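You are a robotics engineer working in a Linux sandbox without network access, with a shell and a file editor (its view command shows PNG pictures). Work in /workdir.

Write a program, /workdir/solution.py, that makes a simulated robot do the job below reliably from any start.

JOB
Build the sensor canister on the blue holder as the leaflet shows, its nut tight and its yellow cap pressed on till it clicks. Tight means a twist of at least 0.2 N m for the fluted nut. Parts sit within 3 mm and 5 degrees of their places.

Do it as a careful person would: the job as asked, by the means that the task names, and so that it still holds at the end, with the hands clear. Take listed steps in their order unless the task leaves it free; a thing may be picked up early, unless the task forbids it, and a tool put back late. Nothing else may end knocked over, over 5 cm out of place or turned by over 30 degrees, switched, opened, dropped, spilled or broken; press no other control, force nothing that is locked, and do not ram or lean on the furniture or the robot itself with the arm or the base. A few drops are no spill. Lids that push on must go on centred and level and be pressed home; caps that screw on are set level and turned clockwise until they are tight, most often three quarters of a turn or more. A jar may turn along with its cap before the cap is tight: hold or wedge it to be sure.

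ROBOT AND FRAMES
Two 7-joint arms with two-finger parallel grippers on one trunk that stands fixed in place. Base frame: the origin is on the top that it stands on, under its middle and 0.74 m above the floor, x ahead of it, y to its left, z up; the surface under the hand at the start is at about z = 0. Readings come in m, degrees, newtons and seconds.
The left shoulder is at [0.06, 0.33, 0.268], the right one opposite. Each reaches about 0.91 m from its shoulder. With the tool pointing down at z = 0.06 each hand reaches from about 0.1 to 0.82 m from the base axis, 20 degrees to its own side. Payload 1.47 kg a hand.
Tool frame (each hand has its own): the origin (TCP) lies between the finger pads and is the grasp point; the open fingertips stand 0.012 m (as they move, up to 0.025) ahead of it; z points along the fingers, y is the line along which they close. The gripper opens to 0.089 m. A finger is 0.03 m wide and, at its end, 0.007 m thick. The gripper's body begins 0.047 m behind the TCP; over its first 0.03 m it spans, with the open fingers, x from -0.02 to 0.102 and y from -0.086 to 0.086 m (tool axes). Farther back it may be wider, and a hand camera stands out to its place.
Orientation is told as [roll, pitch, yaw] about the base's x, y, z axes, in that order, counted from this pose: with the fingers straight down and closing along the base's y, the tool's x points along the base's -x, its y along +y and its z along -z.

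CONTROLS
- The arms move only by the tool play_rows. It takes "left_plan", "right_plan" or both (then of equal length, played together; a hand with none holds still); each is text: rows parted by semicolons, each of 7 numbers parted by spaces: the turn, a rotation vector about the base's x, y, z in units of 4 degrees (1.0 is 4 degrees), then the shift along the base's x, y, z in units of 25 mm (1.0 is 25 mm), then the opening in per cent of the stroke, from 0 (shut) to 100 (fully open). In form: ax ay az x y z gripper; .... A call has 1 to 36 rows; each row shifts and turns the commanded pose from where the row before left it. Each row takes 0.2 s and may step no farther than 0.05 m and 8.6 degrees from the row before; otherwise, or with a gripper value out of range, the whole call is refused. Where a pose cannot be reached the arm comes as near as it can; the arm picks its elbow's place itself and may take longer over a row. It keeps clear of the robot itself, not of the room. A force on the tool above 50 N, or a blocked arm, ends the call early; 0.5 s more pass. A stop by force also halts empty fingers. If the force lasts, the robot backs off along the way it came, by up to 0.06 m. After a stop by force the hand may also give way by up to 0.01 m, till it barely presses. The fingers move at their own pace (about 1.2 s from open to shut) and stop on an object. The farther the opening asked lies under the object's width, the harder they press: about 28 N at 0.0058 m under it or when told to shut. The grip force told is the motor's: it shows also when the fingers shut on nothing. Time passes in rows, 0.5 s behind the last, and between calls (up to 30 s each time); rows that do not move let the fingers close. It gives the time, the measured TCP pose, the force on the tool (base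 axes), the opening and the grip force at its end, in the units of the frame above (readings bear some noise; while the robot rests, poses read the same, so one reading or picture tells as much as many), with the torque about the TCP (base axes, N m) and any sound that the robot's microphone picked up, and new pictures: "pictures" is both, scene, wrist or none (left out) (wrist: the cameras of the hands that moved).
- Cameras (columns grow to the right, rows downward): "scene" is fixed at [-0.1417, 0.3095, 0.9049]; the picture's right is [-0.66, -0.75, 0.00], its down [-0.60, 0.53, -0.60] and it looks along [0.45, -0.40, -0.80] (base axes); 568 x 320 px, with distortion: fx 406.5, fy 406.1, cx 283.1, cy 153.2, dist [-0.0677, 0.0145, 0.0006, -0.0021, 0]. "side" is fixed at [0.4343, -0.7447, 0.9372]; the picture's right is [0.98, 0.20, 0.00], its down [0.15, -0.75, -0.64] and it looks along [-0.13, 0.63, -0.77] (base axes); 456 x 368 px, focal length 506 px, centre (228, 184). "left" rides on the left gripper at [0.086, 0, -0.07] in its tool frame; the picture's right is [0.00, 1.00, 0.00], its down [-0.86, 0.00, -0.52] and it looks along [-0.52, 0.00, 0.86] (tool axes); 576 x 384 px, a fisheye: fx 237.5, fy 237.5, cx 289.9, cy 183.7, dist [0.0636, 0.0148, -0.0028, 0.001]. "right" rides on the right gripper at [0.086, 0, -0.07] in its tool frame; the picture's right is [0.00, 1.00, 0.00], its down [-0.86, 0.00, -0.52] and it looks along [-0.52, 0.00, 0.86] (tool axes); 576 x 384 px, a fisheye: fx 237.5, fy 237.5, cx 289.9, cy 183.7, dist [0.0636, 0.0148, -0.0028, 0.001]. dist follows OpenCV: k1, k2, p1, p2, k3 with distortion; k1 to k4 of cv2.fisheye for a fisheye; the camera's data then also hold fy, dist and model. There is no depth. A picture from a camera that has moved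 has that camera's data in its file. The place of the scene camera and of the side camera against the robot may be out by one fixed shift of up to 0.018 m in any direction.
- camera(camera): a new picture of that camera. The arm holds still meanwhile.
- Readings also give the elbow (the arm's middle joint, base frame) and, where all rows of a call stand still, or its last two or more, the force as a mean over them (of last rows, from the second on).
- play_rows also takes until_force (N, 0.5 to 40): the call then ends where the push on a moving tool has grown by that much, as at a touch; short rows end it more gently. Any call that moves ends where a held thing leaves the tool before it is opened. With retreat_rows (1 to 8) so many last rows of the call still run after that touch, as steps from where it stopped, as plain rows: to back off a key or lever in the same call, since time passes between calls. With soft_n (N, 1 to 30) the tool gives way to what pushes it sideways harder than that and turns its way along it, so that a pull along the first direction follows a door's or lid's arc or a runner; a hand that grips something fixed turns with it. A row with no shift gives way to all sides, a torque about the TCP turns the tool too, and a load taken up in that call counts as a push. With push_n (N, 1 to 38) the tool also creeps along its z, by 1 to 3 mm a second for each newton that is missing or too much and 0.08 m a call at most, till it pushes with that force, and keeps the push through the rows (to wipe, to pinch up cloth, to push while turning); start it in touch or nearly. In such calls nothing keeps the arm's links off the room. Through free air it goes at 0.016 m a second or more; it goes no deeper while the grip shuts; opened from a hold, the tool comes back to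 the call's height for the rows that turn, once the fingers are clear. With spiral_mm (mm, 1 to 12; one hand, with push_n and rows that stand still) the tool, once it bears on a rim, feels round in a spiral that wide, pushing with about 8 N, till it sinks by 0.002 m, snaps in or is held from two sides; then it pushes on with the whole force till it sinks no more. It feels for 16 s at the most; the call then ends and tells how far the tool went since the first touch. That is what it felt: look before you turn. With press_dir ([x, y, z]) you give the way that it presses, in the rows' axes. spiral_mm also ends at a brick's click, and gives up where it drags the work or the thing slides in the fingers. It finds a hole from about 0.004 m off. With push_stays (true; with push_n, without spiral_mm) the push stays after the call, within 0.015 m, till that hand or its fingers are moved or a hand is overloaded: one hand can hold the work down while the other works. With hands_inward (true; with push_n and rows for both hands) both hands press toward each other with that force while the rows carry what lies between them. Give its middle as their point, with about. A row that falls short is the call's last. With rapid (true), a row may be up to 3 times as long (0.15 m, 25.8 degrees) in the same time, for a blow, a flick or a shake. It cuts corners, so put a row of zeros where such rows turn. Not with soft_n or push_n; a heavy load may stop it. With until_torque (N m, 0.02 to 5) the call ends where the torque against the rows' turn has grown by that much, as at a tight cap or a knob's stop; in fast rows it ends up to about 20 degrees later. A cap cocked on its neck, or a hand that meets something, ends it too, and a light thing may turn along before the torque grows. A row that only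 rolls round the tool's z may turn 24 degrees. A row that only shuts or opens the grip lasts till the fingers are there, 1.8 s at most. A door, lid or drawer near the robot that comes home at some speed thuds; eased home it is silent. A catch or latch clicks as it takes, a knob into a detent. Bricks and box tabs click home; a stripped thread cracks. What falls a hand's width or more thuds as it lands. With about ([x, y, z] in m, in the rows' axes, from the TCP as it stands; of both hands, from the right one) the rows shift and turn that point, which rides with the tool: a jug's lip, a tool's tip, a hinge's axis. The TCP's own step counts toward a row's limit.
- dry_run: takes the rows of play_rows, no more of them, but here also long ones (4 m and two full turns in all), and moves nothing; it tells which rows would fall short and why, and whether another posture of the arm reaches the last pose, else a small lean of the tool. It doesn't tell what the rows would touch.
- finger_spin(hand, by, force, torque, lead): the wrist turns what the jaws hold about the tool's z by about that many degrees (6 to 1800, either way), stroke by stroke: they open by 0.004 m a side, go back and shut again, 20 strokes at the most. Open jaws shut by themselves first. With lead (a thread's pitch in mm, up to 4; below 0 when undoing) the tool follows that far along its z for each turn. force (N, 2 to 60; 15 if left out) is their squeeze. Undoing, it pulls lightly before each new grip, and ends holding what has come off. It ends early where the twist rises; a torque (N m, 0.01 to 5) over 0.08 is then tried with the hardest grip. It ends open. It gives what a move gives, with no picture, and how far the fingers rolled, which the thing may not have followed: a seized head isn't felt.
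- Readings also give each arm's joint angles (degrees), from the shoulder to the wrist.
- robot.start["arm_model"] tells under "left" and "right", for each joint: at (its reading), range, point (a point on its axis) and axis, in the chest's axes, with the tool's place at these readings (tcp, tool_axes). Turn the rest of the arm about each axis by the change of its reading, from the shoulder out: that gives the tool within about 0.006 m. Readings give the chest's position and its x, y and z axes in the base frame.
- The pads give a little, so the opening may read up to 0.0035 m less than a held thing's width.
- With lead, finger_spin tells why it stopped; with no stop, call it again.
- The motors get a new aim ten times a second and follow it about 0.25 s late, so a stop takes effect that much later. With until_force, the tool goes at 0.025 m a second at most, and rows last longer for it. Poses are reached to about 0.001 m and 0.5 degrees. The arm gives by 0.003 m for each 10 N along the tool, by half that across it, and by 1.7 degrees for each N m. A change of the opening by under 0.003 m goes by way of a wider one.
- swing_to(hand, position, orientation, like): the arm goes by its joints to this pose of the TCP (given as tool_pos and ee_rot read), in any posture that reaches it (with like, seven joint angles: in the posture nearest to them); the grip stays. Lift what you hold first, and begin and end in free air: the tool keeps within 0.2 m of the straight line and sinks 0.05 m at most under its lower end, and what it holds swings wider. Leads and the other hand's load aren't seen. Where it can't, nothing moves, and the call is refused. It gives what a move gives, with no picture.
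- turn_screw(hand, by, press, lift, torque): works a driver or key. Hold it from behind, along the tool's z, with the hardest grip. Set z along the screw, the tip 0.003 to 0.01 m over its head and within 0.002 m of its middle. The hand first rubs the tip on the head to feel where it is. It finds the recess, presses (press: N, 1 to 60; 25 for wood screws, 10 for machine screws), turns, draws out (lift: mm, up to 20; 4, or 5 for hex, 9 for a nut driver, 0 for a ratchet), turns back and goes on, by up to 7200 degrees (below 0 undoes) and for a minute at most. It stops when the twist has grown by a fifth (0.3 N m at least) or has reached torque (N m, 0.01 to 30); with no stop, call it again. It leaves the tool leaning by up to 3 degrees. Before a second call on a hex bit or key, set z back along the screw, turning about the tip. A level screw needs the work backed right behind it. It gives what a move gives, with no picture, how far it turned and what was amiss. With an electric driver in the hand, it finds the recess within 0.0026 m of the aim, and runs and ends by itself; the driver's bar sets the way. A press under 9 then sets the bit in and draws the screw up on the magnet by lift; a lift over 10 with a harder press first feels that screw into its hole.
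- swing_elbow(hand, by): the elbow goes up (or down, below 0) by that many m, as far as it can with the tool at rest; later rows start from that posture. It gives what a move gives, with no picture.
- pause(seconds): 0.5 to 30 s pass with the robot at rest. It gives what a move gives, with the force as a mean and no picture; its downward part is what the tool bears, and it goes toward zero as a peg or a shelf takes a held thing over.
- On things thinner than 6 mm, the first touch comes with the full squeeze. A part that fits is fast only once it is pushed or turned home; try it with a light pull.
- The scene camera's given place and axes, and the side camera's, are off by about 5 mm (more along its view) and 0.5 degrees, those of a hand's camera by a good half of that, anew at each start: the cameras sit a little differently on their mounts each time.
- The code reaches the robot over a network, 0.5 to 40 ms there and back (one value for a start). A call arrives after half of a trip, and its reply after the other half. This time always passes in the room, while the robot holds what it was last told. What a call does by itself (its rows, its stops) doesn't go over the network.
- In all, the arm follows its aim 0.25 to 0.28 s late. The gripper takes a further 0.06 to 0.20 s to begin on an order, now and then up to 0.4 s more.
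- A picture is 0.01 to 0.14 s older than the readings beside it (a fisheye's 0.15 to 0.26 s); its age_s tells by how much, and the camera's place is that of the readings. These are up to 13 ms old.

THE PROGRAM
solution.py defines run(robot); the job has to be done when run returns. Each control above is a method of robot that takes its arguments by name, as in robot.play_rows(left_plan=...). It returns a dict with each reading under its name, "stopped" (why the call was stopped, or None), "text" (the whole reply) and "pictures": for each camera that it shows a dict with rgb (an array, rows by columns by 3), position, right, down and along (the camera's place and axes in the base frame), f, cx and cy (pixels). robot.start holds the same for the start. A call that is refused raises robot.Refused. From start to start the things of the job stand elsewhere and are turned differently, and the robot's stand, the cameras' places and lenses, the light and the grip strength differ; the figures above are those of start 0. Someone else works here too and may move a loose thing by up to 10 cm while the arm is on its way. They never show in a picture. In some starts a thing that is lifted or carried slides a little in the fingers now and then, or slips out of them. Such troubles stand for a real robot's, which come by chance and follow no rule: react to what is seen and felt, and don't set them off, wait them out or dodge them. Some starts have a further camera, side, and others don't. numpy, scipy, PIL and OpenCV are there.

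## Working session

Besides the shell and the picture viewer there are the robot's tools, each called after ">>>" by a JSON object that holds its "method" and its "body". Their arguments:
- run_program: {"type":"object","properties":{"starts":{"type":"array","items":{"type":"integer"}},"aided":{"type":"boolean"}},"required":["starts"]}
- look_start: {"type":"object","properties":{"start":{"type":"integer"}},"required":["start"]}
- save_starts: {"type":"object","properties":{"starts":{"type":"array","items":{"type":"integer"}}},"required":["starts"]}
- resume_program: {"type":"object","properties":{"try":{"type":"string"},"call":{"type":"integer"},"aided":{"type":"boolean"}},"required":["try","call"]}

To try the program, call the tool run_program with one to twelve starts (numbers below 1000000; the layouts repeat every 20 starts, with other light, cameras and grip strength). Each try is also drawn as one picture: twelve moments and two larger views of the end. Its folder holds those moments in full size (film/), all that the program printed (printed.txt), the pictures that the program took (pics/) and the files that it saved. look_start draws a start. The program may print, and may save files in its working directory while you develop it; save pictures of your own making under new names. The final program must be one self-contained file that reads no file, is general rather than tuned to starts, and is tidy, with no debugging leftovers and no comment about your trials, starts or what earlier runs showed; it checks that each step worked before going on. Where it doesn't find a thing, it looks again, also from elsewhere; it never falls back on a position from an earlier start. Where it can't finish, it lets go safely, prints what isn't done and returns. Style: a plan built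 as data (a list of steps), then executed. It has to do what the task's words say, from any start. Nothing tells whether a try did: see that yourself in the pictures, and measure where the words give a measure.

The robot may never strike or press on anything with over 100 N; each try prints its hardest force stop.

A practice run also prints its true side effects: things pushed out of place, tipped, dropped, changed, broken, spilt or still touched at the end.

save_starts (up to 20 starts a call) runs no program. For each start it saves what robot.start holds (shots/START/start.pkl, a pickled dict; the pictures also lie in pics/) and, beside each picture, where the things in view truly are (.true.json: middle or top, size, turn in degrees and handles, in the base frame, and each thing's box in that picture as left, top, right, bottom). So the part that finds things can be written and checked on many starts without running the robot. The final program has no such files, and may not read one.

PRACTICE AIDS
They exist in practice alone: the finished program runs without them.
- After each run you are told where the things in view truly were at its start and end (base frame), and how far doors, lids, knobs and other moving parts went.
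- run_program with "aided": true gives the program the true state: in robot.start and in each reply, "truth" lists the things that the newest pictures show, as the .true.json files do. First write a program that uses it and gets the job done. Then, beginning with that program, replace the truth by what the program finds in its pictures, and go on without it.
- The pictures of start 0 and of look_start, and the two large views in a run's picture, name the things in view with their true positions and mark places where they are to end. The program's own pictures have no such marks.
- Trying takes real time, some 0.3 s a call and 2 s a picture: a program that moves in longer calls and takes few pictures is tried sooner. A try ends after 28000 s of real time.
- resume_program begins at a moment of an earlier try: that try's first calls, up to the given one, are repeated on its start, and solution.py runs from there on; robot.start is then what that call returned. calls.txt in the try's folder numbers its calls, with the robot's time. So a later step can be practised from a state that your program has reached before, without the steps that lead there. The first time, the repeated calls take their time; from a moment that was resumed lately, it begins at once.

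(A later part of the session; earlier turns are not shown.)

```bash
cd /workdir; wc -l src/*.py; cat src/f_space.py src/h_pilot.py
```

```text
  154 src/a_base.py
  199 src/b_view.py
  222 src/c_things.py
  302 src/d_find.py
  198 src/e_arm.py
   62 src/f_space.py
  111 src/g_scene.py
  361 src/h_pilot.py
  403 src/i_job.py
 2012 total


# ---------------------------------------------------------------- free space

MAP_LOW, MAP_STEP, MAP_SHAPE = vec(-0.3, -0.95), 0.002, (640, 880)
BALL = unit(np.array([p for p in grid(*[[-1.0, 0, 1]] * 3).reshape(-1, 3) if p.any()]))


def map_cells(points):
    return np.round((points[..., :2] - MAP_LOW) / MAP_STEP).astype(np.int32)


def heights_under(heights, points):
    cells = map_cells(points).clip(0, np.subtract(MAP_SHAPE, 1))
    return heights[cells[..., 0], cells[..., 1]]


def height_map(blocks):
    """The heights of convex blocks, each given by points on it."""
    heights = np.zeros(MAP_SHAPE, np.float32)
    for points in sorted(blocks, key=lambda b: b[:, 2].max()):
        cv2.fillConvexPoly(heights, cv2.convexHull(map_cells(points)[:, ::-1].copy()), points[:, 2].max())
    return heights


@lru_cache(32)
def hand_skin(gap_mm, spacing):
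    """Points on the hand's surface, in the tool frame."""
    faces = []
    for low, high in hand_boxes(gap_mm * MM):
        points = grid(*(np.linspace(a, b, int((b - a) / spacing) + 2) for a, b in zip(low, high)))
        outer = np.ones(points.shape[:3], bool)
        outer[1:-1, 1:-1, 1:-1] = False
        faces.append(points[outer])
    return np.vstack(faces)


class Space:
    """What stands in the room, as a map of heights: straight above a free pose all is free."""

    def __init__(self, heights):
        self.heights, self.grown = heights, {}

    def clears(self, points, margin):
        """Whether the points keep the margin beside things, and 3 mm less above them."""
        if margin not in self.grown:
            size = 2 * round(margin / MAP_STEP) + 1
            self.grown[margin] = cv2.dilate(self.heights + np.float32(margin - 0.003) * (self.heights > 0),
                                            cv2.getStructuringElement(cv2.MORPH_ELLIPSE, (size, size)))
        return bool((points[:, 2] > heights_under(self.grown[margin], points)).all())

    def clears_hand(self, tool, gap, margin):
        return self.clears(tool.world(hand_skin(round(gap / MM), 0.005 + margin / 2)), margin)

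    def clears_links(self, balls, other_balls):
        """Whether an arm keeps off the room and off the other arm; off its own column it keeps by itself."""
        gaps = np.linalg.norm(balls[:, None, :3] - other_balls[:, :3], axis=-1) - balls[:, 3:] - other_balls[:, 3]
        skin = (balls[4:-2, None, :3] + balls[4:-2, None, 3:] * BALL).reshape(-1, 3)
        return gaps.min() > 0 and self.clears(skin[flat_distance(skin, balls[0, :3]) > 0.085], 0.012)


BARE_TABLE = Space(height_map([]))


# ---------------------------------------------------------------- planning moves

TRAVEL_HEIGHTS = (0.22, 0.25, 0.29, 0.33, 0.38, 0.43)
YAWS = range(0, 360, 15)
TILTS = (0, -8, 8, -16, 16, -24, 24, -32, 32)
BITES = [(0.002 / bite + abs(tilt) / 16, tilt, depth)
         for tilt, depth in product(TILTS, (0.010, 0.007, 0.0045, 0.0023, 0.0013, -0.001))
         for bite in [depth + 0.008 * np.sin(np.radians(abs(tilt)))] if bite > 0.001]
STAND_OFF = 0.12
TOO_COSTLY = 16
NOTHING = np.array([[0, 0, 9.0, 0]])
Grasp = namedtuple('Grasp', 'arm tool opening part_pose')


def raised(pose, height):
    return pose.shifted(UP * max(0.0, height - pose.p[2]))


def levels_above(pose):
    return [raised(pose, height) for height in sorted({max(height, pose.p[2]) for height in TRAVEL_HEIGHTS})]


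def top_pinches(kind, pose):
    """Ways to pinch a standing round part: their cost, and the tool's pose with the fingers' lower corners low."""
    room = kind.height - kind.pinch
    for tilt, offset in product(TILTS, (0,) if kind is FOOT else (0, -0.007, 0.007, -0.010, 0.010)):
        rise = (0.015 + np.sign(tilt) * offset) * np.sin(np.radians(abs(tilt)))
        if room - rise < 0.004:
            continue
        cost = 0.6 * (tilt != 0) + abs(tilt) / 16 + (offset / 0.01) ** 2 + rise / room + 3 * (room - rise < 0.005)
        depth = 0.015 * (kind is FOOT and tilt != 0)
        for yaw in YAWS:
            rotation = attitude(yaw, tilt)
            place = UP * (kind.pinch + rise + depth) - rotation @ vec(offset, 0, tip_reach(kind.width) - depth)
            yield cost, pose @ Pose(place, rotation)


def side_pinches(kind, pose):
    """Ways to pinch a lying round part across its axis such that the hand can set it upright."""
    heights = {0.12: 0, 0.11: 0.3, 0.13: 0.8} if kind is FOOT else {kind.pinch + 0.015: 0, kind.pinch + 0.005: 1}
    for side, height, (cost, tilt, depth) in product((0, 180), heights, BITES):
        rotation, final_tilt = attitude(bearing(pose.R[:, 2]) + side, tilt), tilt + (pose.lean if side else -pose.lean)
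        if -35 < final_tilt < 100:
            place = pose.world(UP * height) - rotation @ vec(0, 0, tip_reach(kind.width) - depth)
            yield cost + abs(final_tilt) / 90 + heights[height], Pose(place, rotation)


def stave_pinches(pose):
    """Ways to pinch a fallen stave such that its upper end stays free for the other hand."""
    heights = {0.015: 0, 0.005: 0.5, 0.03: 0.5, 0.045: 1.2}
    for side, height, (cost, tilt, depth) in product((0, 180), heights, BITES):
        rotation = attitude(bearing(pose.R[:, 2]) + side, tilt)
        tool = Pose(pose.world(UP * height) - rotation @ vec(0, 0, tip_reach(STAVE_WIDTH) - depth), rotation)
        ends = tool.local(pose.world([0 * UP, STAVE.height * UP]))
        if ends[1, 2] > 0 and ends[0, 2] > -0.02:
            yield cost + heights[height] + 0.5 * (ends[1, 0] > 0), tool


def other_end(kind, pose):
    return pose @ Pose(UP * kind.height, turn([180, 0, 0]))


def pinches(part):
    """The width between the fingers, and ways to pinch the part: their cost, the tool's pose, and the part's
    pose, for a stave counted from either end."""
    kind, pose = part.kind, part.pose
    if kind is STAVE:
        return STAVE_WIDTH, [(*way, end) for end in (pose, other_end(kind, pose)) for way in stave_pinches(end)]
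    if part.on_its_head:
        kind, pose = kind.upside_down(), other_end(kind, pose)
    return kind.width, [(*way, part.pose) for way in (top_pinches if pose.lean < 50 else side_pinches)(kind, pose)]


def stave_hands():
    """The tool's poses in a stave's frame that hold it by a top corner, leaning 30 degrees along its width."""
    for side in (1, -1):
        rotation = attitude(90 * side, -30)
        yield Pose(vec(0, -0.0046 * side, STAVE.height - 0.014) - rotation @ vec(0.015, 0, tip_reach(STAVE.width)), rotation)


def crosswise_hands(part):
    """The tool's poses in a part's frame that take it by its top from a hand that holds it by its underside."""
    kind = part.kind
    height = max(kind.pinch, kind.under + 0.0015) + tip_reach(kind.width)
    return [Pose(UP * height, attitude(bearing(part.grip.R[1]) + side)) for side in (0, 180)]


def repetition(part, arm, tool):
    """The cost of a grasp that is like those that have failed on this part."""
    return sum(0.7 + 2 * (np.linalg.norm(turn_between(grasp.tool.R, tool.R)) < 25)
               for grasp in part.tried if grasp.arm is arm)


class Pilot:
    """Chooses postures and ways that keep both arms off the room and off each other."""

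    def __init__(self, arms, scene):
        self.arms, self.scene, self.active = arms, scene, arms[-1]

    def other(self, arm):
        return self.arms[1 - self.arms.index(arm)]

    # ------------------------------------------------------------ choosing poses

    def posture(self, arm, tool, space):
        """Joint angles that reach the pose with the links in the clear, or None."""
        joints = arm.chain.solve(tool)
        x, y, _ = self.other(arm).chain.shoulder
        post = np.array([(x, y, z, 0.07) for z in np.arange(0.05, 0.55, 0.05)])
        return joints if joints is not None and space.clears_links(arm.chain.links(joints)[1], post) else None

    def strain(self, arm, joints):
        """The cost of a stretched or folded elbow and of a hand that is near the other arm's column."""
        tool, points, _ = arm.chain.forward(joints)
        hand = np.vstack([points[[4, 6]], tool.world([[0, 0, -0.1], [0, 0, 0], [0.09, 0, -0.085]])])
        distances = np.hypot(flat_distance(hand, self.other(arm).chain.shoulder), (hand[:, 2] - 0.3).clip(0))
        nearness = (vec(0.23, 0.23, 0.23, 0.20, 0.19) - distances).max()
        return max(0, abs(joints[3] - 125) - 40) / 40 + max(0, nearness) / 0.012 + TOO_COSTLY * (nearness > 0.045)

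    def choose(self, options, space):
        """The best option (cost, arm, tool poses, anything) that is in reach, or None.

        To the cost come a change of arms, long swings and strained postures."""
        best, lowest, postures = None, TOO_COSTLY, {}
        for option in sorted(options, key=lambda option: option[0]):
            cost, arm, tools = option[:3]
            cost, before = cost + 0.5 * (arm is not self.active), arm.joints
            for tool in tools:
                key = arm.name, tool.p.tobytes(), tool.R.tobytes()
                if cost < lowest - 0.1 and key not in postures:
                    postures[key] = self.posture(arm, tool, space)
                joints = postures.get(key)
                if joints is None:
                    break
                cost, before = cost + self.strain(arm, joints) + np.abs(joints - before).max() / 500, joints
            else:
                if cost < lowest:
                    best, lowest = option, cost
        return best

    @staticmethod
    def squeeze(space, tool, width):
        """The cost of the hand's nearness to things at this pose and the opening to use there, or None."""
        fit = None
        for cost, room, margin in ((2.5, 0.008, 0.003), (0.7, 0.012, 0.006), (0, 0.014, 0.012)):
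            if not space.clears_hand(tool, width + room, margin):
                break
            fit = cost, width + room
        return fit

    def grasp(self, part):
        """The best grasp for a round part or for a stave that has fallen, or None."""
        width, ways = pinches(part)
        for clutter in (True, False):
            space, options = self.scene.space([part], clutter), []
            for cost, tool, pose in ways:
                fit = self.squeeze(space, tool, width)
                sight = np.linspace(part.middle + UP * 0.015, (tool @ CAMERA_MOUNT).p + UP * 0.03, 30)
                cost += 0.8 * (not space.clears(sight, 0.008))
                options += [(cost + fit[0] + repetition(part, arm, tool), arm, [tool, raised(tool, TRAVEL_HEIGHTS[1])], fit[1], pose)
                            for arm in self.arms if fit and 0.1 < flat_distance(tool.p, arm.chain.shoulder) < 0.78]
            best = self.choose(options, space)
            if best:
                return Grasp(best[1], best[2][0], *best[3:])
        return None

    def drag(self, part):
        """An arm, and the poses between which its shut fingertips drag the part to where it can be pinched."""
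        points, (width, ways) = np.vstack(part.blocks()), pinches(part)
        top = vec(*part.middle[:2], part.middle[2] + np.ptp(points[:, 2]) / 2)
        tools = [tool for _, tool, _ in ways if BARE_TABLE.clears_hand(tool, width + 0.012, 0.009)]
        for clutter, margin in ((True, 0.009), (True, 0.006), (False, 0.003)):
            space = self.scene.space([part], clutter)
            for length, azimuth in product(np.arange(0.03, 0.2, 0.02), range(0, 360, 10)):
                shifts = np.linspace(0, 1, 9)[:, None] * (about_z(azimuth) @ vec(length, 0, 0))
                if not (all(space.clears(0.8 * points + 0.2 * top + shift, 0) for shift in shifts[1:])
                        and any(space.clears_hand(tool.shifted(shifts[-1]), width + 0.012, margin) for tool in tools)):
                    continue
                presses = [(abs(aside) / 0.01, Pose(top - attitude(yaw) @ vec(aside, 0, tip_reach(0)), attitude(yaw)))
                           for yaw, aside in product(YAWS, (0, -0.01, 0.01))]
                best = self.choose([(cost, arm, [tool, tool.shifted(shifts[-1]), raised(tool, TRAVEL_HEIGHTS[1])])
                                    for cost, tool in presses for arm in self.arms
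                                    if all(space.clears_hand(tool.shifted(shift), 0, 0.003) for shift in shifts[::2])], space)
                if best:
                    return best[1], *best[2][:2]
        raise Trouble(f'no hand can get at the {part.kind.name}')

    def grasp_stave(self, staves, seats):
        """The farthest standing stave that can be brought to one of the seats, the grasp for it and that seat."""
        def order(stave):
            return len(stave.tried), -min(flat_distance(stave.pose.p, arm.chain.shoulder) for arm in self.arms)

        for stave in sorted(staves, key=order):
            space, options = self.scene.space([stave], clutter=False), []
            for hand in stave_hands():
                tool = stave.pose @ hand
                fit = self.squeeze(space, tool, STAVE.width + 0.015)
                for arm, seat in product(self.arms, seats if fit else ()):
                    tools = [tool, raised(tool, TRAVEL_HEIGHTS[1]), seat @ hand, raised(seat @ hand, TRAVEL_HEIGHTS[2])]
                    options.append((fit[0] + repetition(stave, arm, tool), arm, tools, fit[1], seat))
            best = self.choose(options, space)
            if best:
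                return stave, Grasp(best[1], best[2][0], best[3], stave.pose), best[4]
        raise Trouble('no hand can get at a stave')

    def best_seat(self, arm, seats, space, margin=0.003):
        """Of these poses for the held part, the one that the arm reaches best."""
        options = [(0, arm, [tool, raised(tool, TRAVEL_HEIGHTS[2])], seat) for seat in seats
                   for tool in [arm.placing(seat)] if space.clears_hand(tool, arm.gap + 0.01, margin)]
        best = self.choose(options, space)
        if not best:
            raise Trouble(f'the {arm.load.kind.name} cannot be set down in this grip')
        return best[3]

    def free_spot(self, arm):
        """A pose for the held part on the bare table near the holder: upright if the grip allows, else as it lay."""
        def remoteness(spot):
            return abs(flat_distance(spot, self.scene.holder.p) - 0.2) + 0.3 * flat_distance(spot, arm.chain.shoulder)

        space, part = self.scene.space(), arm.load
        spots = grid(np.arange(0.2, 0.56, 0.04), np.arange(-0.56, 0.4, 0.04), [0.0]).reshape(-1, 3)
        spots = sorted((spot for spot in spots if space.clears(spot[None] + UP * MM, 0.05)), key=remoteness)
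        for rotation, first in product((np.eye(3), part.pose.R), range(0, len(spots), 10)):
            poses = [resting(part.kind, about_z(yaw) @ rotation, spot) for spot in spots[first:first + 10] for yaw in YAWS[::2]]
            with suppress(Trouble):
                return self.best_seat(arm, poses, space, 0.012)
        raise Trouble(f'there is no room to put the {part.kind.name} down')

    def meeting(self, giver, hands):
        """A pose in free air for the held part, and one of these poses in its frame for the other arm's tool."""
        def can_advance(arm, goal):
            first, last = (self.posture(arm, tool, space) if space.clears_hand(tool, STROKE, 0.03) else None
                           for tool in (goal.backed(STAND_OFF), goal))
            return first is not None and last is not None and np.abs(last - first).max() < 60

        space, taker, held = self.scene.space(), self.other(giver), giver.load.grip.inverse()
        across, options = giver.chain.shoulder - taker.chain.shoulder, []
        for hand in hands:
            palms = held.backed(0.1).p - hand.backed(0.1).p
            level = Rotation.align_vectors([across], [palms])[0].as_matrix()
            for x, y, swivel, roll in product((0.45, 0.39, 0.33), (0, -0.1, 0.1), (0, -20, 20), range(0, 360, 30)):
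                rotation = about_z(swivel) @ turn(unit(across) * roll) @ level
                pose = Pose(vec(x, y, 0.36), rotation)
                upward = sum((rotation @ tool.R)[2] @ vec(-0.2, 0, 1) for tool in (held, hand))
                options.append((upward - 20 * np.linalg.norm(palms) - 3 * x + 3 * abs(y) + abs(swivel) / 100, pose, hand))
        for _, pose, hand in sorted(options, key=lambda option: option[0]):
            if can_advance(giver, pose @ held) and can_advance(taker, pose @ hand):
                return pose, hand
        raise Trouble('there is no room for the hands to meet')

    def hands_for(self, arm, seats):
        """Those of the holds on a stave with which the arm reaches one of the seats."""
        space = self.scene.space(clutter=False)
        return [hand for hand in stave_hands()
                if self.choose([(0, arm, [seat @ hand, raised(seat @ hand, TRAVEL_HEIGHTS[2])]) for seat in seats], space)]

    def viewpoint(self, place, azimuth, height):
        """An arm and the tool's pose for a look down on the place from about this side and height, or None."""
        space, options = self.scene.space(), []
        for swivel, aside, rise in product((0, -25, 25), (0.04, -0.02, -0.1), (0, 0.05, 0.1, 0.2)):
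            tool = Pose(vec(*place[:2], height + rise) + about_z(azimuth + swivel) @ vec(aside, 0, 0), attitude(azimuth + swivel + 180))
            if space.clears_hand(tool, STROKE, 0.03):
                options += [(abs(swivel) / 80 + 8 * (rise - aside), arm, [tool]) for arm in self.arms]
        best = self.choose(options, space)
        return best and (best[1], best[2][0])

    # ------------------------------------------------------------ getting there

    @staticmethod
    def sweep(arm, first, last, space, avoid):
        """The balls that the arm sweeps between two postures, or None if it would come too near something."""
        hand = hand_skin(round(max(arm.gap, arm.opening) / MM), 0.012)
        if arm.load:
            hand = np.vstack([hand, arm.load.grip.world(np.vstack(arm.load.kind.blocks()))])
        count = int(np.abs((last - first) * (2, 2, 1, 2, 1, 1, 0.5)).max() / 4) + 2
        swept, off = [], False
        for index, joints in enumerate(np.linspace(first, last, count)):
            tool, balls = arm.chain.links(joints)
            margin = 0.02 if 5 < index < count - 6 else 0.004
            clear = space.clears_links(balls, avoid)
            if off and not clear or not space.clears(tool.world(hand) - UP * (0.023 - margin), margin):
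                return None
            off |= clear
            swept.append(balls)
        return np.vstack(swept) if off else None

    def way(self, arm, goal, space, avoid=NOTHING, origin=None):
        """The lowest swing from above the hand, or above an origin (pose, joints), to above goal:
        both ends, the last joints and the balls swept."""
        tool, joints = origin or (arm.aim, arm.joints)
        starts = [(pose, arm.chain.solve(pose, joints)) for pose in levels_above(tool)]
        ends = [(pose, arm.chain.solve(pose)) for pose in levels_above(goal)]
        for (start, first), (end, last) in sorted(product(starts, ends), key=lambda pair: sum(e[0].p[2] ** 2 for e in pair)):
            swept = None if first is None or last is None else self.sweep(arm, first, last, space, avoid)
            if swept is not None:
                return start, end, last, swept
        return None

    @staticmethod
    def follow(arm, start, end, joints):
        if start.p[2] > arm.aim.p[2] + 0.002:
            arm.move(start)
        arm.swing(end, joints)

    def parks(self, arm, space):
        """Roomy poses round the arm's own base, each with its joint angles."""
        for azimuth, radius in product(range(-75, 76, 15), (0.27, 0.34, 0.42)):
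            tool = Pose(arm.chain.shoulder * (1, 1, 0) + about_z(azimuth) @ vec(radius, 0, 0.3), attitude(azimuth + 180))
            joints = self.posture(arm, tool, space)
            if joints is not None and space.clears_hand(tool, arm.gap, 0.02):
                yield tool, joints

    def make_way(self, arm, needed, space):
        """Parks the arm away from the balls that the other one needs, unless it is so already."""
        def room(joints):
            balls = arm.chain.links(joints)[1][3:]
            return (np.linalg.norm(balls[:, None, :3] - needed[:, :3], axis=-1) - balls[:, 3:] - needed[:, 3]).min()

        if room(arm.joints) > 0.085:
            return
        other = self.other(arm)
        for tool, joints in sorted(self.parks(arm, space), key=lambda park: -room(park[1])):
            if 0 < room(arm.joints) > room(joints) - 0.005:
                return
            way = self.way(arm, tool, space, other.chain.links(other.joints)[1])
            if way:
                return self.follow(arm, *way[:3])
        raise Trouble(f'the {arm.name} arm cannot make way')

    def approach(self, arm, goal, opening=None, detour=True):
        """Brings the hand to a free pose straight above goal; empty fingers take the opening on the way.

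        The other arm makes way, unless it holds a part."""
        if opening is not None:
            arm.opening = opening
            if abs(arm.gap - opening) > 0.015:
                arm.play([arm.aim])
        space, final, other = self.scene.space(), arm.chain.solve(goal), self.other(arm)
        avoid = other.chain.links(other.joints)[1] + (0, 0, 0, 0.05) if other.load else NOTHING
        way = final is not None and self.way(arm, goal, space, avoid)
        if not way and final is not None and detour:
            halfway = (arm.joints + final) / 2
            stops = sorted(self.parks(arm, space), key=lambda park: np.abs(park[1] - halfway)[0] / 400 - park[1][3] / 100)
            for stop in stops:
                if self.way(arm, goal, space, avoid, stop) and self.way(arm, stop[0], space, avoid):
                    self.approach(arm, stop[0], detour=False)
                    return self.approach(arm, goal, detour=False)
        if not way:
            raise Trouble(f'the {arm.name} arm finds no way')
        if not other.load:
            self.make_way(other, np.vstack([way[3], arm.chain.links(final)[1]]), space)
        self.follow(arm, *way[:3])
        self.active = arm

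    def reach(self, arm, goal, opening=None):
        """Brings the hand to a free pose."""
        self.approach(arm, goal, opening)
        if arm.aim.p[2] > goal.p[2] + 0.01:
            arm.move(goal)
```

```bash
cd /workdir; cat src/i_job.py
```

```text
# ---------------------------------------------------------------- the job

SURVEY = [(1, 0.47, -0.46, 20), (1, 0.30, -0.58, 15), (0, 0.33, -0.03, 20), (0, 0.32, 0.20, 10),
          (1, 0.47, -0.22, 25), (1, 0.25, -0.10, 10)]
TABLE = vec(-0.03, -0.75), vec(0.75, 0.5)
FOOT_SEAT, STAVE_SEAT, STAVE_CIRCLE = 0.006, 0.018, 0.0254
SLOT_TOP, STAVE_TOP, ROD_TOP = FOOT_SEAT + FOOT_TOP, STAVE_SEAT + STAVE.height, FOOT_SEAT + ROD_LENGTH
LOWEST_ON_ROD = 0.100
THREAD_START, NUT_SEAT, CAP_SEAT = 0.141, 0.134, 0.155
NUT_TWIST, NUT_PITCH_MM = 0.32, 1.2
FAST, SLOW = 0.005, 0.0012
ATTEMPTS = 8


def camera_over(arm, point, tilt, swivel=0):
    """The tool's pose that puts the camera at the point, on the side of the arm's base unless swivelled."""
    rotation = attitude(bearing(point - arm.chain.shoulder) + 180 + swivel, tilt)
    return Pose(point - rotation @ CAMERA_MOUNT.p, rotation)


class Job:
    def __init__(self, robot):
        self.robot, self.sounds, self.rounds, readings = robot, [], 0, dict(robot.start)
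        self.arms = [Arm(robot, readings, self.sounds, name) for name in ('left', 'right')]
        self.scene = Scene([arm.chain.shoulder for arm in self.arms])
        self.pilot = Pilot(self.arms, self.scene)

    # ------------------------------------------------------------ looking

    def look_round(self):
        """Pictures of the whole table, from other places each time."""
        shift = about_z(100 * self.rounds) @ vec(0.05 * bool(self.rounds), 0, 0)
        self.rounds += 1
        views = []
        for index, x, y, tilt in SURVEY:
            arm = self.arms[index]
            tool = camera_over(arm, vec(x, y, 0.43) + shift, tilt)
            if self.scene.rack:
                self.pilot.approach(arm, tool)
            else:
                arm.swing(tool, arm.chain.solve(tool))
            views.append(arm.look())
        return views

    def looks_at(self, place, azimuths=None, height=0.24):
        """Pictures of a place from several sides, by default from new ones, taken as they are asked for."""
        self.rounds += 1
        for azimuth in azimuths or vec(60, 180, 300) + 40 * self.rounds:
            arm, tool = self.pilot.viewpoint(place, azimuth, height) or (None, None)
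            if arm:
                self.pilot.reach(arm, tool, STROKE)
                yield arm.look()

    def inspect(self, part):
        """The part as it shows from close by, if it is indeed there."""
        part.lost_at, axis = part.middle, bearing(part.pose.R[:, 2])
        self.scene.loose.append(part)
        views = list(self.looks_at(part.middle, [axis, axis + 90, axis + 180], max(0.135, 1.5 * part.kind.height)))
        self.scene.loose.remove(part)
        return next(iter(self.scene.strays(views, part.kind, *square(part.middle, 0.015 + part.kind.height / 2))), None)

    def search(self, kind):
        """Looks for a part about the place where it was lost, or else all over the table."""
        lost = next((part for part in self.scene.loose if part.kind is kind), None)
        if lost:
            views, region = list(self.looks_at(lost.lost_at)), square(lost.lost_at, 0.28)
            self.scene.loose.remove(lost)
        else:
            views, region = self.look_round(), TABLE
        for stray in self.scene.strays(views, kind, *region)[:2]:
            part = self.inspect(stray)
            if part:
                part.tried = lost.tried if lost else []
                return self.scene.loose.append(part)

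    def loose_parts(self, kind):
        """The loose parts of this kind whose poses are known, after a search if there are none."""
        for searches in range(4):
            known = [part for part in self.scene.loose if part.kind is kind and part.lost_at is None]
            if known:
                return known
            if searches < 3:
                self.search(kind)
        raise Trouble(f'the {kind.name} is not to be found')

    def sight(self, part, view, reach):
        """Corrects a loose part's pose from the view, unless the part is hidden there."""
        kind, view = part.kind, self.scene.screened(view, part)
        if part.racked or view.shows(part.pose.world(kind.face())).mean() < 0.6:
            return
        has_yaw = kind in (FOOT, STAVE) or part.pose.lean > 50
        pose = best_pose([view], kind.edges, part.pose, range(-25, 26, 5) if has_yaw else [0], reach, 0.001)
        if presence(view, kind, pose) < 0.45:
            part.lost_at = part.middle
            raise Trouble(f'the {kind.name} is no longer where it was')
        part.pose = pose

    def confirm(self, arm, part):
        """Draws the hand up and looks whether the part is at its pose, if need be from other sides too."""
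        def seen_in(view):
            pose = best_pose([view], part.kind.edges, part.pose, [0], 0.001, 0.0005)
            return pose if presence(view, part.kind, pose) > 0.45 else None

        arm.move(raised(arm.aim, TRAVEL_HEIGHTS[0]))
        pose = seen_in(arm.look()) or next(filter(None, map(seen_in, self.looks_at(part.pose.p))), None)
        if not pose:
            raise Trouble(f'the {part.kind.name} is not seen in its place')
        return pose

    # ------------------------------------------------------------ handling

    def take(self, part, grasp):
        """Brings the open hand onto the part, looking at it on the way, and shuts it."""
        arm, part.pose, hand = grasp.arm, grasp.part_pose, grasp.part_pose.inverse() @ grasp.tool
        hover = np.vstack(part.blocks())[:, 2].max() + 0.02 - grasp.tool.world(hand_skin(0, 0.01))[:, 2].min()
        part.tried.append(grasp)
        self.pilot.approach(arm, grasp.tool, grasp.opening)
        self.sight(part, arm.look(), 0.007)
        arm.move((part.pose @ hand).shifted(UP * hover))
        if part.kind is not FOOT:
            self.sight(part, arm.look(), 0.002)
        tool = part.pose @ hand
        if arm.feel((tool.shifted(UP * (hover - 0.008)), 0.003), (tool.shifted(UP * 0.003), FAST), (tool, SLOW)):
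            if arm.tool.p[2] > tool.p[2] + 0.003:
                part.lost_at = None if len(part.tried) % 2 else part.middle
                raise Trouble(f'the fingers met something beside the {part.kind.name}')
            arm.move(arm.aim.shifted(UP * 0.0015))
        if not arm.shut_on(part):
            part.lost_at = part.middle
            raise Trouble(f'the fingers missed the {part.kind.name}')
        arm.hold(part, part.pose)
        return arm

    def hand_over(self, giver, hands):
        """Passes the held part to the other arm, whose tool takes it at one of these poses. Returns that arm."""
        part, taker = giver.load, self.pilot.other(giver)
        pose, hand = self.pilot.meeting(giver, hands)
        self.pilot.reach(giver, giver.placing(pose).backed(STAND_OFF))
        self.pilot.reach(taker, (pose @ hand).backed(STAND_OFF), max(part.kind.width + 0.012, 0.03))
        giver.move(giver.placing(pose))
        pose = giver.load_pose
        taker.move((pose @ hand).backed(0.03))
        passed = not taker.feel((pose @ hand, 0.002)) and taker.shut_on(part)
        if passed:
            giver.release()
            taker.hold(part, pose)
        for arm in (giver, taker):
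            arm.move(arm.aim.backed(STAND_OFF))
        if not passed:
            raise Trouble(f'the {taker.name} hand cannot take over the {part.kind.name}')
        return taker

    def drag_out(self, part):
        """Drags a part out of a place that is too tight for the fingers."""
        part.lost_at = part.middle
        arm, start, end = self.pilot.drag(part)
        self.pilot.reach(arm, start.shifted(UP * 0.02), 0.0)
        if arm.feel((start.shifted(-UP * 0.015), 0.002), force=4):
            arm.bear_down(arm.way_to(arm.aim.shifted(end.p - start.p), 0.006))
            part.lost_at = part.middle + end.p - start.p
        arm.move(raised(arm.aim, TRAVEL_HEIGHTS[0]))

    def fetch(self, kind):
        """Picks up a part of this kind and turns it over if it stands on its head. Returns the arm that holds it."""
        part = self.loose_parts(kind)[0]
        grasp = self.pilot.grasp(part)
        if not grasp:
            self.drag_out(part)
            raise Trouble(f'the {kind.name} lay where no hand could pinch it')
        arm = self.take(part, grasp)
        return self.hand_over(arm, crosswise_hands(part)) if part.on_its_head else arm

    def fetch_stave(self, seats):
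        """Picks up a stave, a fallen one by way of the other hand. Returns the arm that holds it and a seat for it."""
        staves = self.loose_parts(STAVE)
        if staves[0].pose.lean < 12:
            stave, grasp, seat = self.pilot.grasp_stave(staves, seats)
            return self.take(stave, grasp), seat
        arm = self.fetch(STAVE)
        arm = self.hand_over(arm, self.pilot.hands_for(self.pilot.other(arm), seats))
        return arm, self.pilot.best_seat(arm, seats, self.scene.space(self.scene.built, clutter=False))

    @staticmethod
    def lower(arm, floor, openings=()):
        """Lowers the held part till it touches, slowly at these heights. Returns how far above the floor it ends."""
        legs = []
        start = lowest = (arm.aim @ arm.load.grip).p[2]
        for level in (*openings, floor):
            for height, step in ((level + 0.005, FAST), (level - 0.003, SLOW)):
                if height < lowest:
                    legs.append((arm.aim.shifted(UP * (height - start)), step))
                    lowest = height
        arm.feel(*legs)
        return arm.load_pose.p[2] - floor

    def insert(self, arm, floor, openings, slack=0.005):
        """Lowers the held part through openings at these heights to the floor, feeling round where it bears on a rim."""
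        for chances in range(len(openings), -1, -1):
            if self.lower(arm, floor, openings) < slack:
                return
            if chances:
                arm.feel_round()
        raise Trouble(f'the {arm.load.kind.name} does not go into its place')

    def put_down(self, arm):
        """Puts the held part on the bare table."""
        part, spot = arm.load, self.pilot.free_spot(arm)
        self.pilot.reach(arm, arm.placing(spot, 0.015))
        self.lower(arm, spot.p[2])
        arm.release(0.014)
        part.pose, part.racked = spot, False
        arm.move(raised(arm.aim, TRAVEL_HEIGHTS[0]))

    @contextmanager
    def building_in(self, arm, seat, room=0.010):
        """After the enclosed moves, lets the held part go and counts it as built in once it is seen at its seat."""
        part = arm.load
        try:
            yield
            arm.release(room)
        except Slip:
            if flat_distance(part.lost_at, seat.p) > 0.02:
                raise
        part.pose, part.lost_at = seat, seat.p
        seen_at = self.confirm(arm, part)
        part.pose, part.lost_at = seen_at if part.kind is FOOT else seat, None
        self.scene.loose.remove(part)
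        self.scene.built.append(part)

    def on_rod(self, height, yaw=0):
        return Pose.upright(*self.scene.built[0].pose.p[:2], height, yaw)

    def hand_over_rod(self, arm, tip_height, opening, swivel=0):
        """Brings the upright hand a little above the pose with its fingertips at this height. Returns that pose."""
        place = self.on_rod(tip_height + tip_reach(opening)).p
        tool = Pose(place, attitude(bearing(place - arm.chain.shoulder) + 180 + swivel))
        self.pilot.approach(arm, tool, opening)
        arm.move(tool.shifted(UP * 0.025))
        return tool

    # ------------------------------------------------------------ steps

    def survey(self):
        scene = self.scene
        scene.forget()
        views = self.look_round()
        for arm in self.arms:
            sight_fingers([view for view in views if view.lens is arm.lens])
        holder = find_holder(views)
        rack = holder and find_rack(views, holder)
        if not rack:
            raise Trouble('the holder or the rack is not to be seen')
        scene.set_fixtures(*calibrate(views, [(holder_edges, holder), (rack_edges, rack)]), views)
        open_views = [scene.screened(view) for view in views]
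        parts = scene.note_parts([(score, Part(kind, pose)) for kind in ROUND_KINDS
                                  for score, pose in find_standing(open_views, kind, *TABLE)], ROUND_KINDS + [DISC])
        scene.map_clutter(views)
        for arm, swivel in product(self.arms[::-1], (75, -75)):
            self.pilot.approach(arm, camera_over(arm, scene.holder.p + UP * 0.3, 0, swivel))
            views.append(arm.look())
        marks = [part for part in parts if part.kind is not FOOT]
        holder, rack, *poses = calibrate(views, [(holder_edges, scene.holder), (rack_edges, scene.rack)]
                                         + [(part.kind.edges, part.pose) for part in marks])
        scene.set_fixtures(holder, rack, views)
        for part, pose in zip(marks, poses):
            part.pose = pose

    def set_foot(self):
        foot = self.loose_parts(FOOT)[0]
        if foot.pose.lean > 12:
            self.put_down(self.fetch(FOOT))
            foot.lost_at = foot.middle
        arm, scene = self.fetch(FOOT), self.scene
        seats = [scene.holder @ Pose.upright(0, 0, FOOT_SEAT, yaw) for yaw in range(0, 360, 60)]
        seat = self.pilot.best_seat(arm, seats, scene.space())
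        with self.building_in(arm, seat, 0.018):
            self.pilot.reach(arm, arm.placing(seat, 0.026))
            view = arm.look()
            arm.load.grip = view.tool.inverse() @ best_pose([view], FOOT.edges, arm.load_pose, range(-30, 30, 5), 0.005, 0.001)
            arm.move(arm.placing(seat, 0.02))
            self.insert(arm, FOOT_SEAT, [HOLDER_TOP])

    def thread_on(self, kind, height, *further_openings):
        arm, floor = self.fetch(kind), max(height, LOWEST_ON_ROD)
        self.sounds.clear()
        space = self.scene.space(self.scene.built, clutter=False)
        yaw = self.pilot.best_seat(arm, [self.on_rod(floor, yaw) for yaw in YAWS], space).yaw
        with self.building_in(arm, self.on_rod(height, yaw)):
            self.pilot.reach(arm, arm.placing(self.on_rod(ROD_TOP, yaw), 0.028))
            self.insert(arm, floor, [ROD_TOP, *further_openings])

    def set_stave(self):
        foot = self.scene.built[0].pose
        slots = [foot @ Pose.upright(0, 0, STAVE_SEAT - FOOT_SEAT, yaw) @ Pose.upright(STAVE_CIRCLE, 0) for yaw in range(0, 360, 60)]
        free = [slot for slot in slots if all(flat_distance(slot.p, part.pose.p) > 0.01 for part in self.scene.built)]
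        arm, seat = self.fetch_stave(free)
        stave, outside = arm.load, seat @ Pose.upright(0.004, 0)
        with self.building_in(arm, seat, 0.005):
            self.pilot.approach(arm, arm.placing(outside, STAVE.height + 0.01))
            view = arm.look()
            stave.grip = view.tool.inverse() @ fit_held_stave(view, arm.load_pose)
            arm.move(arm.placing(outside, STAVE.height + 0.01))
            arm.feel((arm.placing(outside, 0.04), FAST), (arm.placing(seat, 0.028), 0.003))
            self.insert(arm, STAVE_SEAT, [SLOT_TOP], 0.007)

    def tighten_nut(self):
        arm, nut = self.pilot.active, self.scene.built[-1]
        tool = self.hand_over_rod(arm, NUT_SEAT + 0.0085, NUT.width + 0.008, 160)
        if arm.feel((tool, FAST)):
            raise Trouble('the fingers met something beside the nut')
        stroke = [tool.turned(-UP * angle, tool.p) for angle in np.linspace(0, 320, 15)]
        for _ in range(8):
            arm.set_fingers(0)
            snug = not arm.play(stroke[1:], until_torque=0.1)
            arm.set_fingers(NUT.width + 0.008)
            if snug:
                break
            arm.play(stroke[-2::-1])
        arm.move(Pose(tool.p, arm.aim.R))
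        arm.play(arm.way_to(stroke[7], 0.01))
        twist = arm.spin(NUT_TWIST, NUT_PITCH_MM)
        arm.set_fingers(NUT.width + 0.012)
        if twist < 0.7 * NUT_TWIST:
            raise Trouble('the nut is not tight')
        nut.pose = self.on_rod(NUT_SEAT)
        self.confirm(arm, nut)

    def press_cap(self):
        arm, cap = self.pilot.active, self.scene.built[-1]
        for force in (14, 22, 30):
            if not self.heard_click():
                tool = self.hand_over_rod(arm, CAP_SEAT + CAP.height, 0.0)
                arm.feel((tool.shifted(UP * 0.008), FAST), (tool.shifted(-UP * 0.014), SLOW), force=force)
        if not self.heard_click():
            raise Trouble('the cap has not clicked')
        self.confirm(arm, cap)

    def heard_click(self):
        return any('snap' in sound or 'click' in sound for sound in self.sounds)

    def free_hands(self, height=TRAVEL_HEIGHTS[0]):
        """Puts down whatever is held and draws both hands up."""
        for arm in self.arms:
            if arm.load:
                self.put_down(arm)
            if arm.aim.p[2] < height - 0.005:
                arm.move(raised(arm.aim, height))

    # ------------------------------------------------------------ running

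    def carry_out(self, step):
        """Tries a step, each time with empty hands. Returns whether it worked."""
        for _ in range(ATTEMPTS):
            try:
                self.free_hands()
                step.action(self, *step.arguments)
                return True
            except (Trouble, self.robot.Refused) as trouble:
                print(f'{step.title}: {trouble}')
        return False

    def let_go(self):
        """Frees the hands; what finds no place on the table is lowered till it rests where it is."""
        with suppress(Trouble, self.robot.Refused):
            self.free_hands()
        for arm in self.arms:
            with suppress(Trouble, self.robot.Refused):
                if arm.load:
                    self.lower(arm, 0)
                    arm.release()
                arm.move(raised(arm.aim, TRAVEL_HEIGHTS[2]))


Step = namedtuple('Step', 'title action arguments', defaults=[()])

PLAN = [
    Step('find the holder, the rack and the parts', Job.survey),
    Step('set the foot into the holder', Job.set_foot),
    Step('thread on the first ballast disc', Job.thread_on, (DISC, 0.034)),
    Step('thread on the second ballast disc', Job.thread_on, (DISC, 0.046)),
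    Step('thread on the spacer', Job.thread_on, (SPACER, 0.058)),
    Step('thread on the battery', Job.thread_on, (BATTERY, 0.068)),
    Step('thread on the logger board', Job.thread_on, (BOARD, 0.082)),
    *(Step(f'set stave {number}, pads outward', Job.set_stave) for number in range(1, 7)),
    Step('put the lid on', Job.thread_on, (LID, 0.111, STAVE_TOP)),
    Step('put the nut on', Job.thread_on, (NUT, THREAD_START)),
    Step('tighten the nut', Job.tighten_nut),
    Step('put the cap on', Job.thread_on, (CAP, CAP_SEAT + 0.001)),
    Step('press the cap till it clicks', Job.press_cap),
    Step('stand clear', Job.free_hands, (TRAVEL_HEIGHTS[2],)),
]


def run(robot):
    job = Job(robot)
    for index, step in enumerate(PLAN):
        if not job.carry_out(step):
            job.let_go()
            print('Not done: ' + '; '.join(rest.title for rest in PLAN[index:]))
            return
    print('The canister is built.')
```

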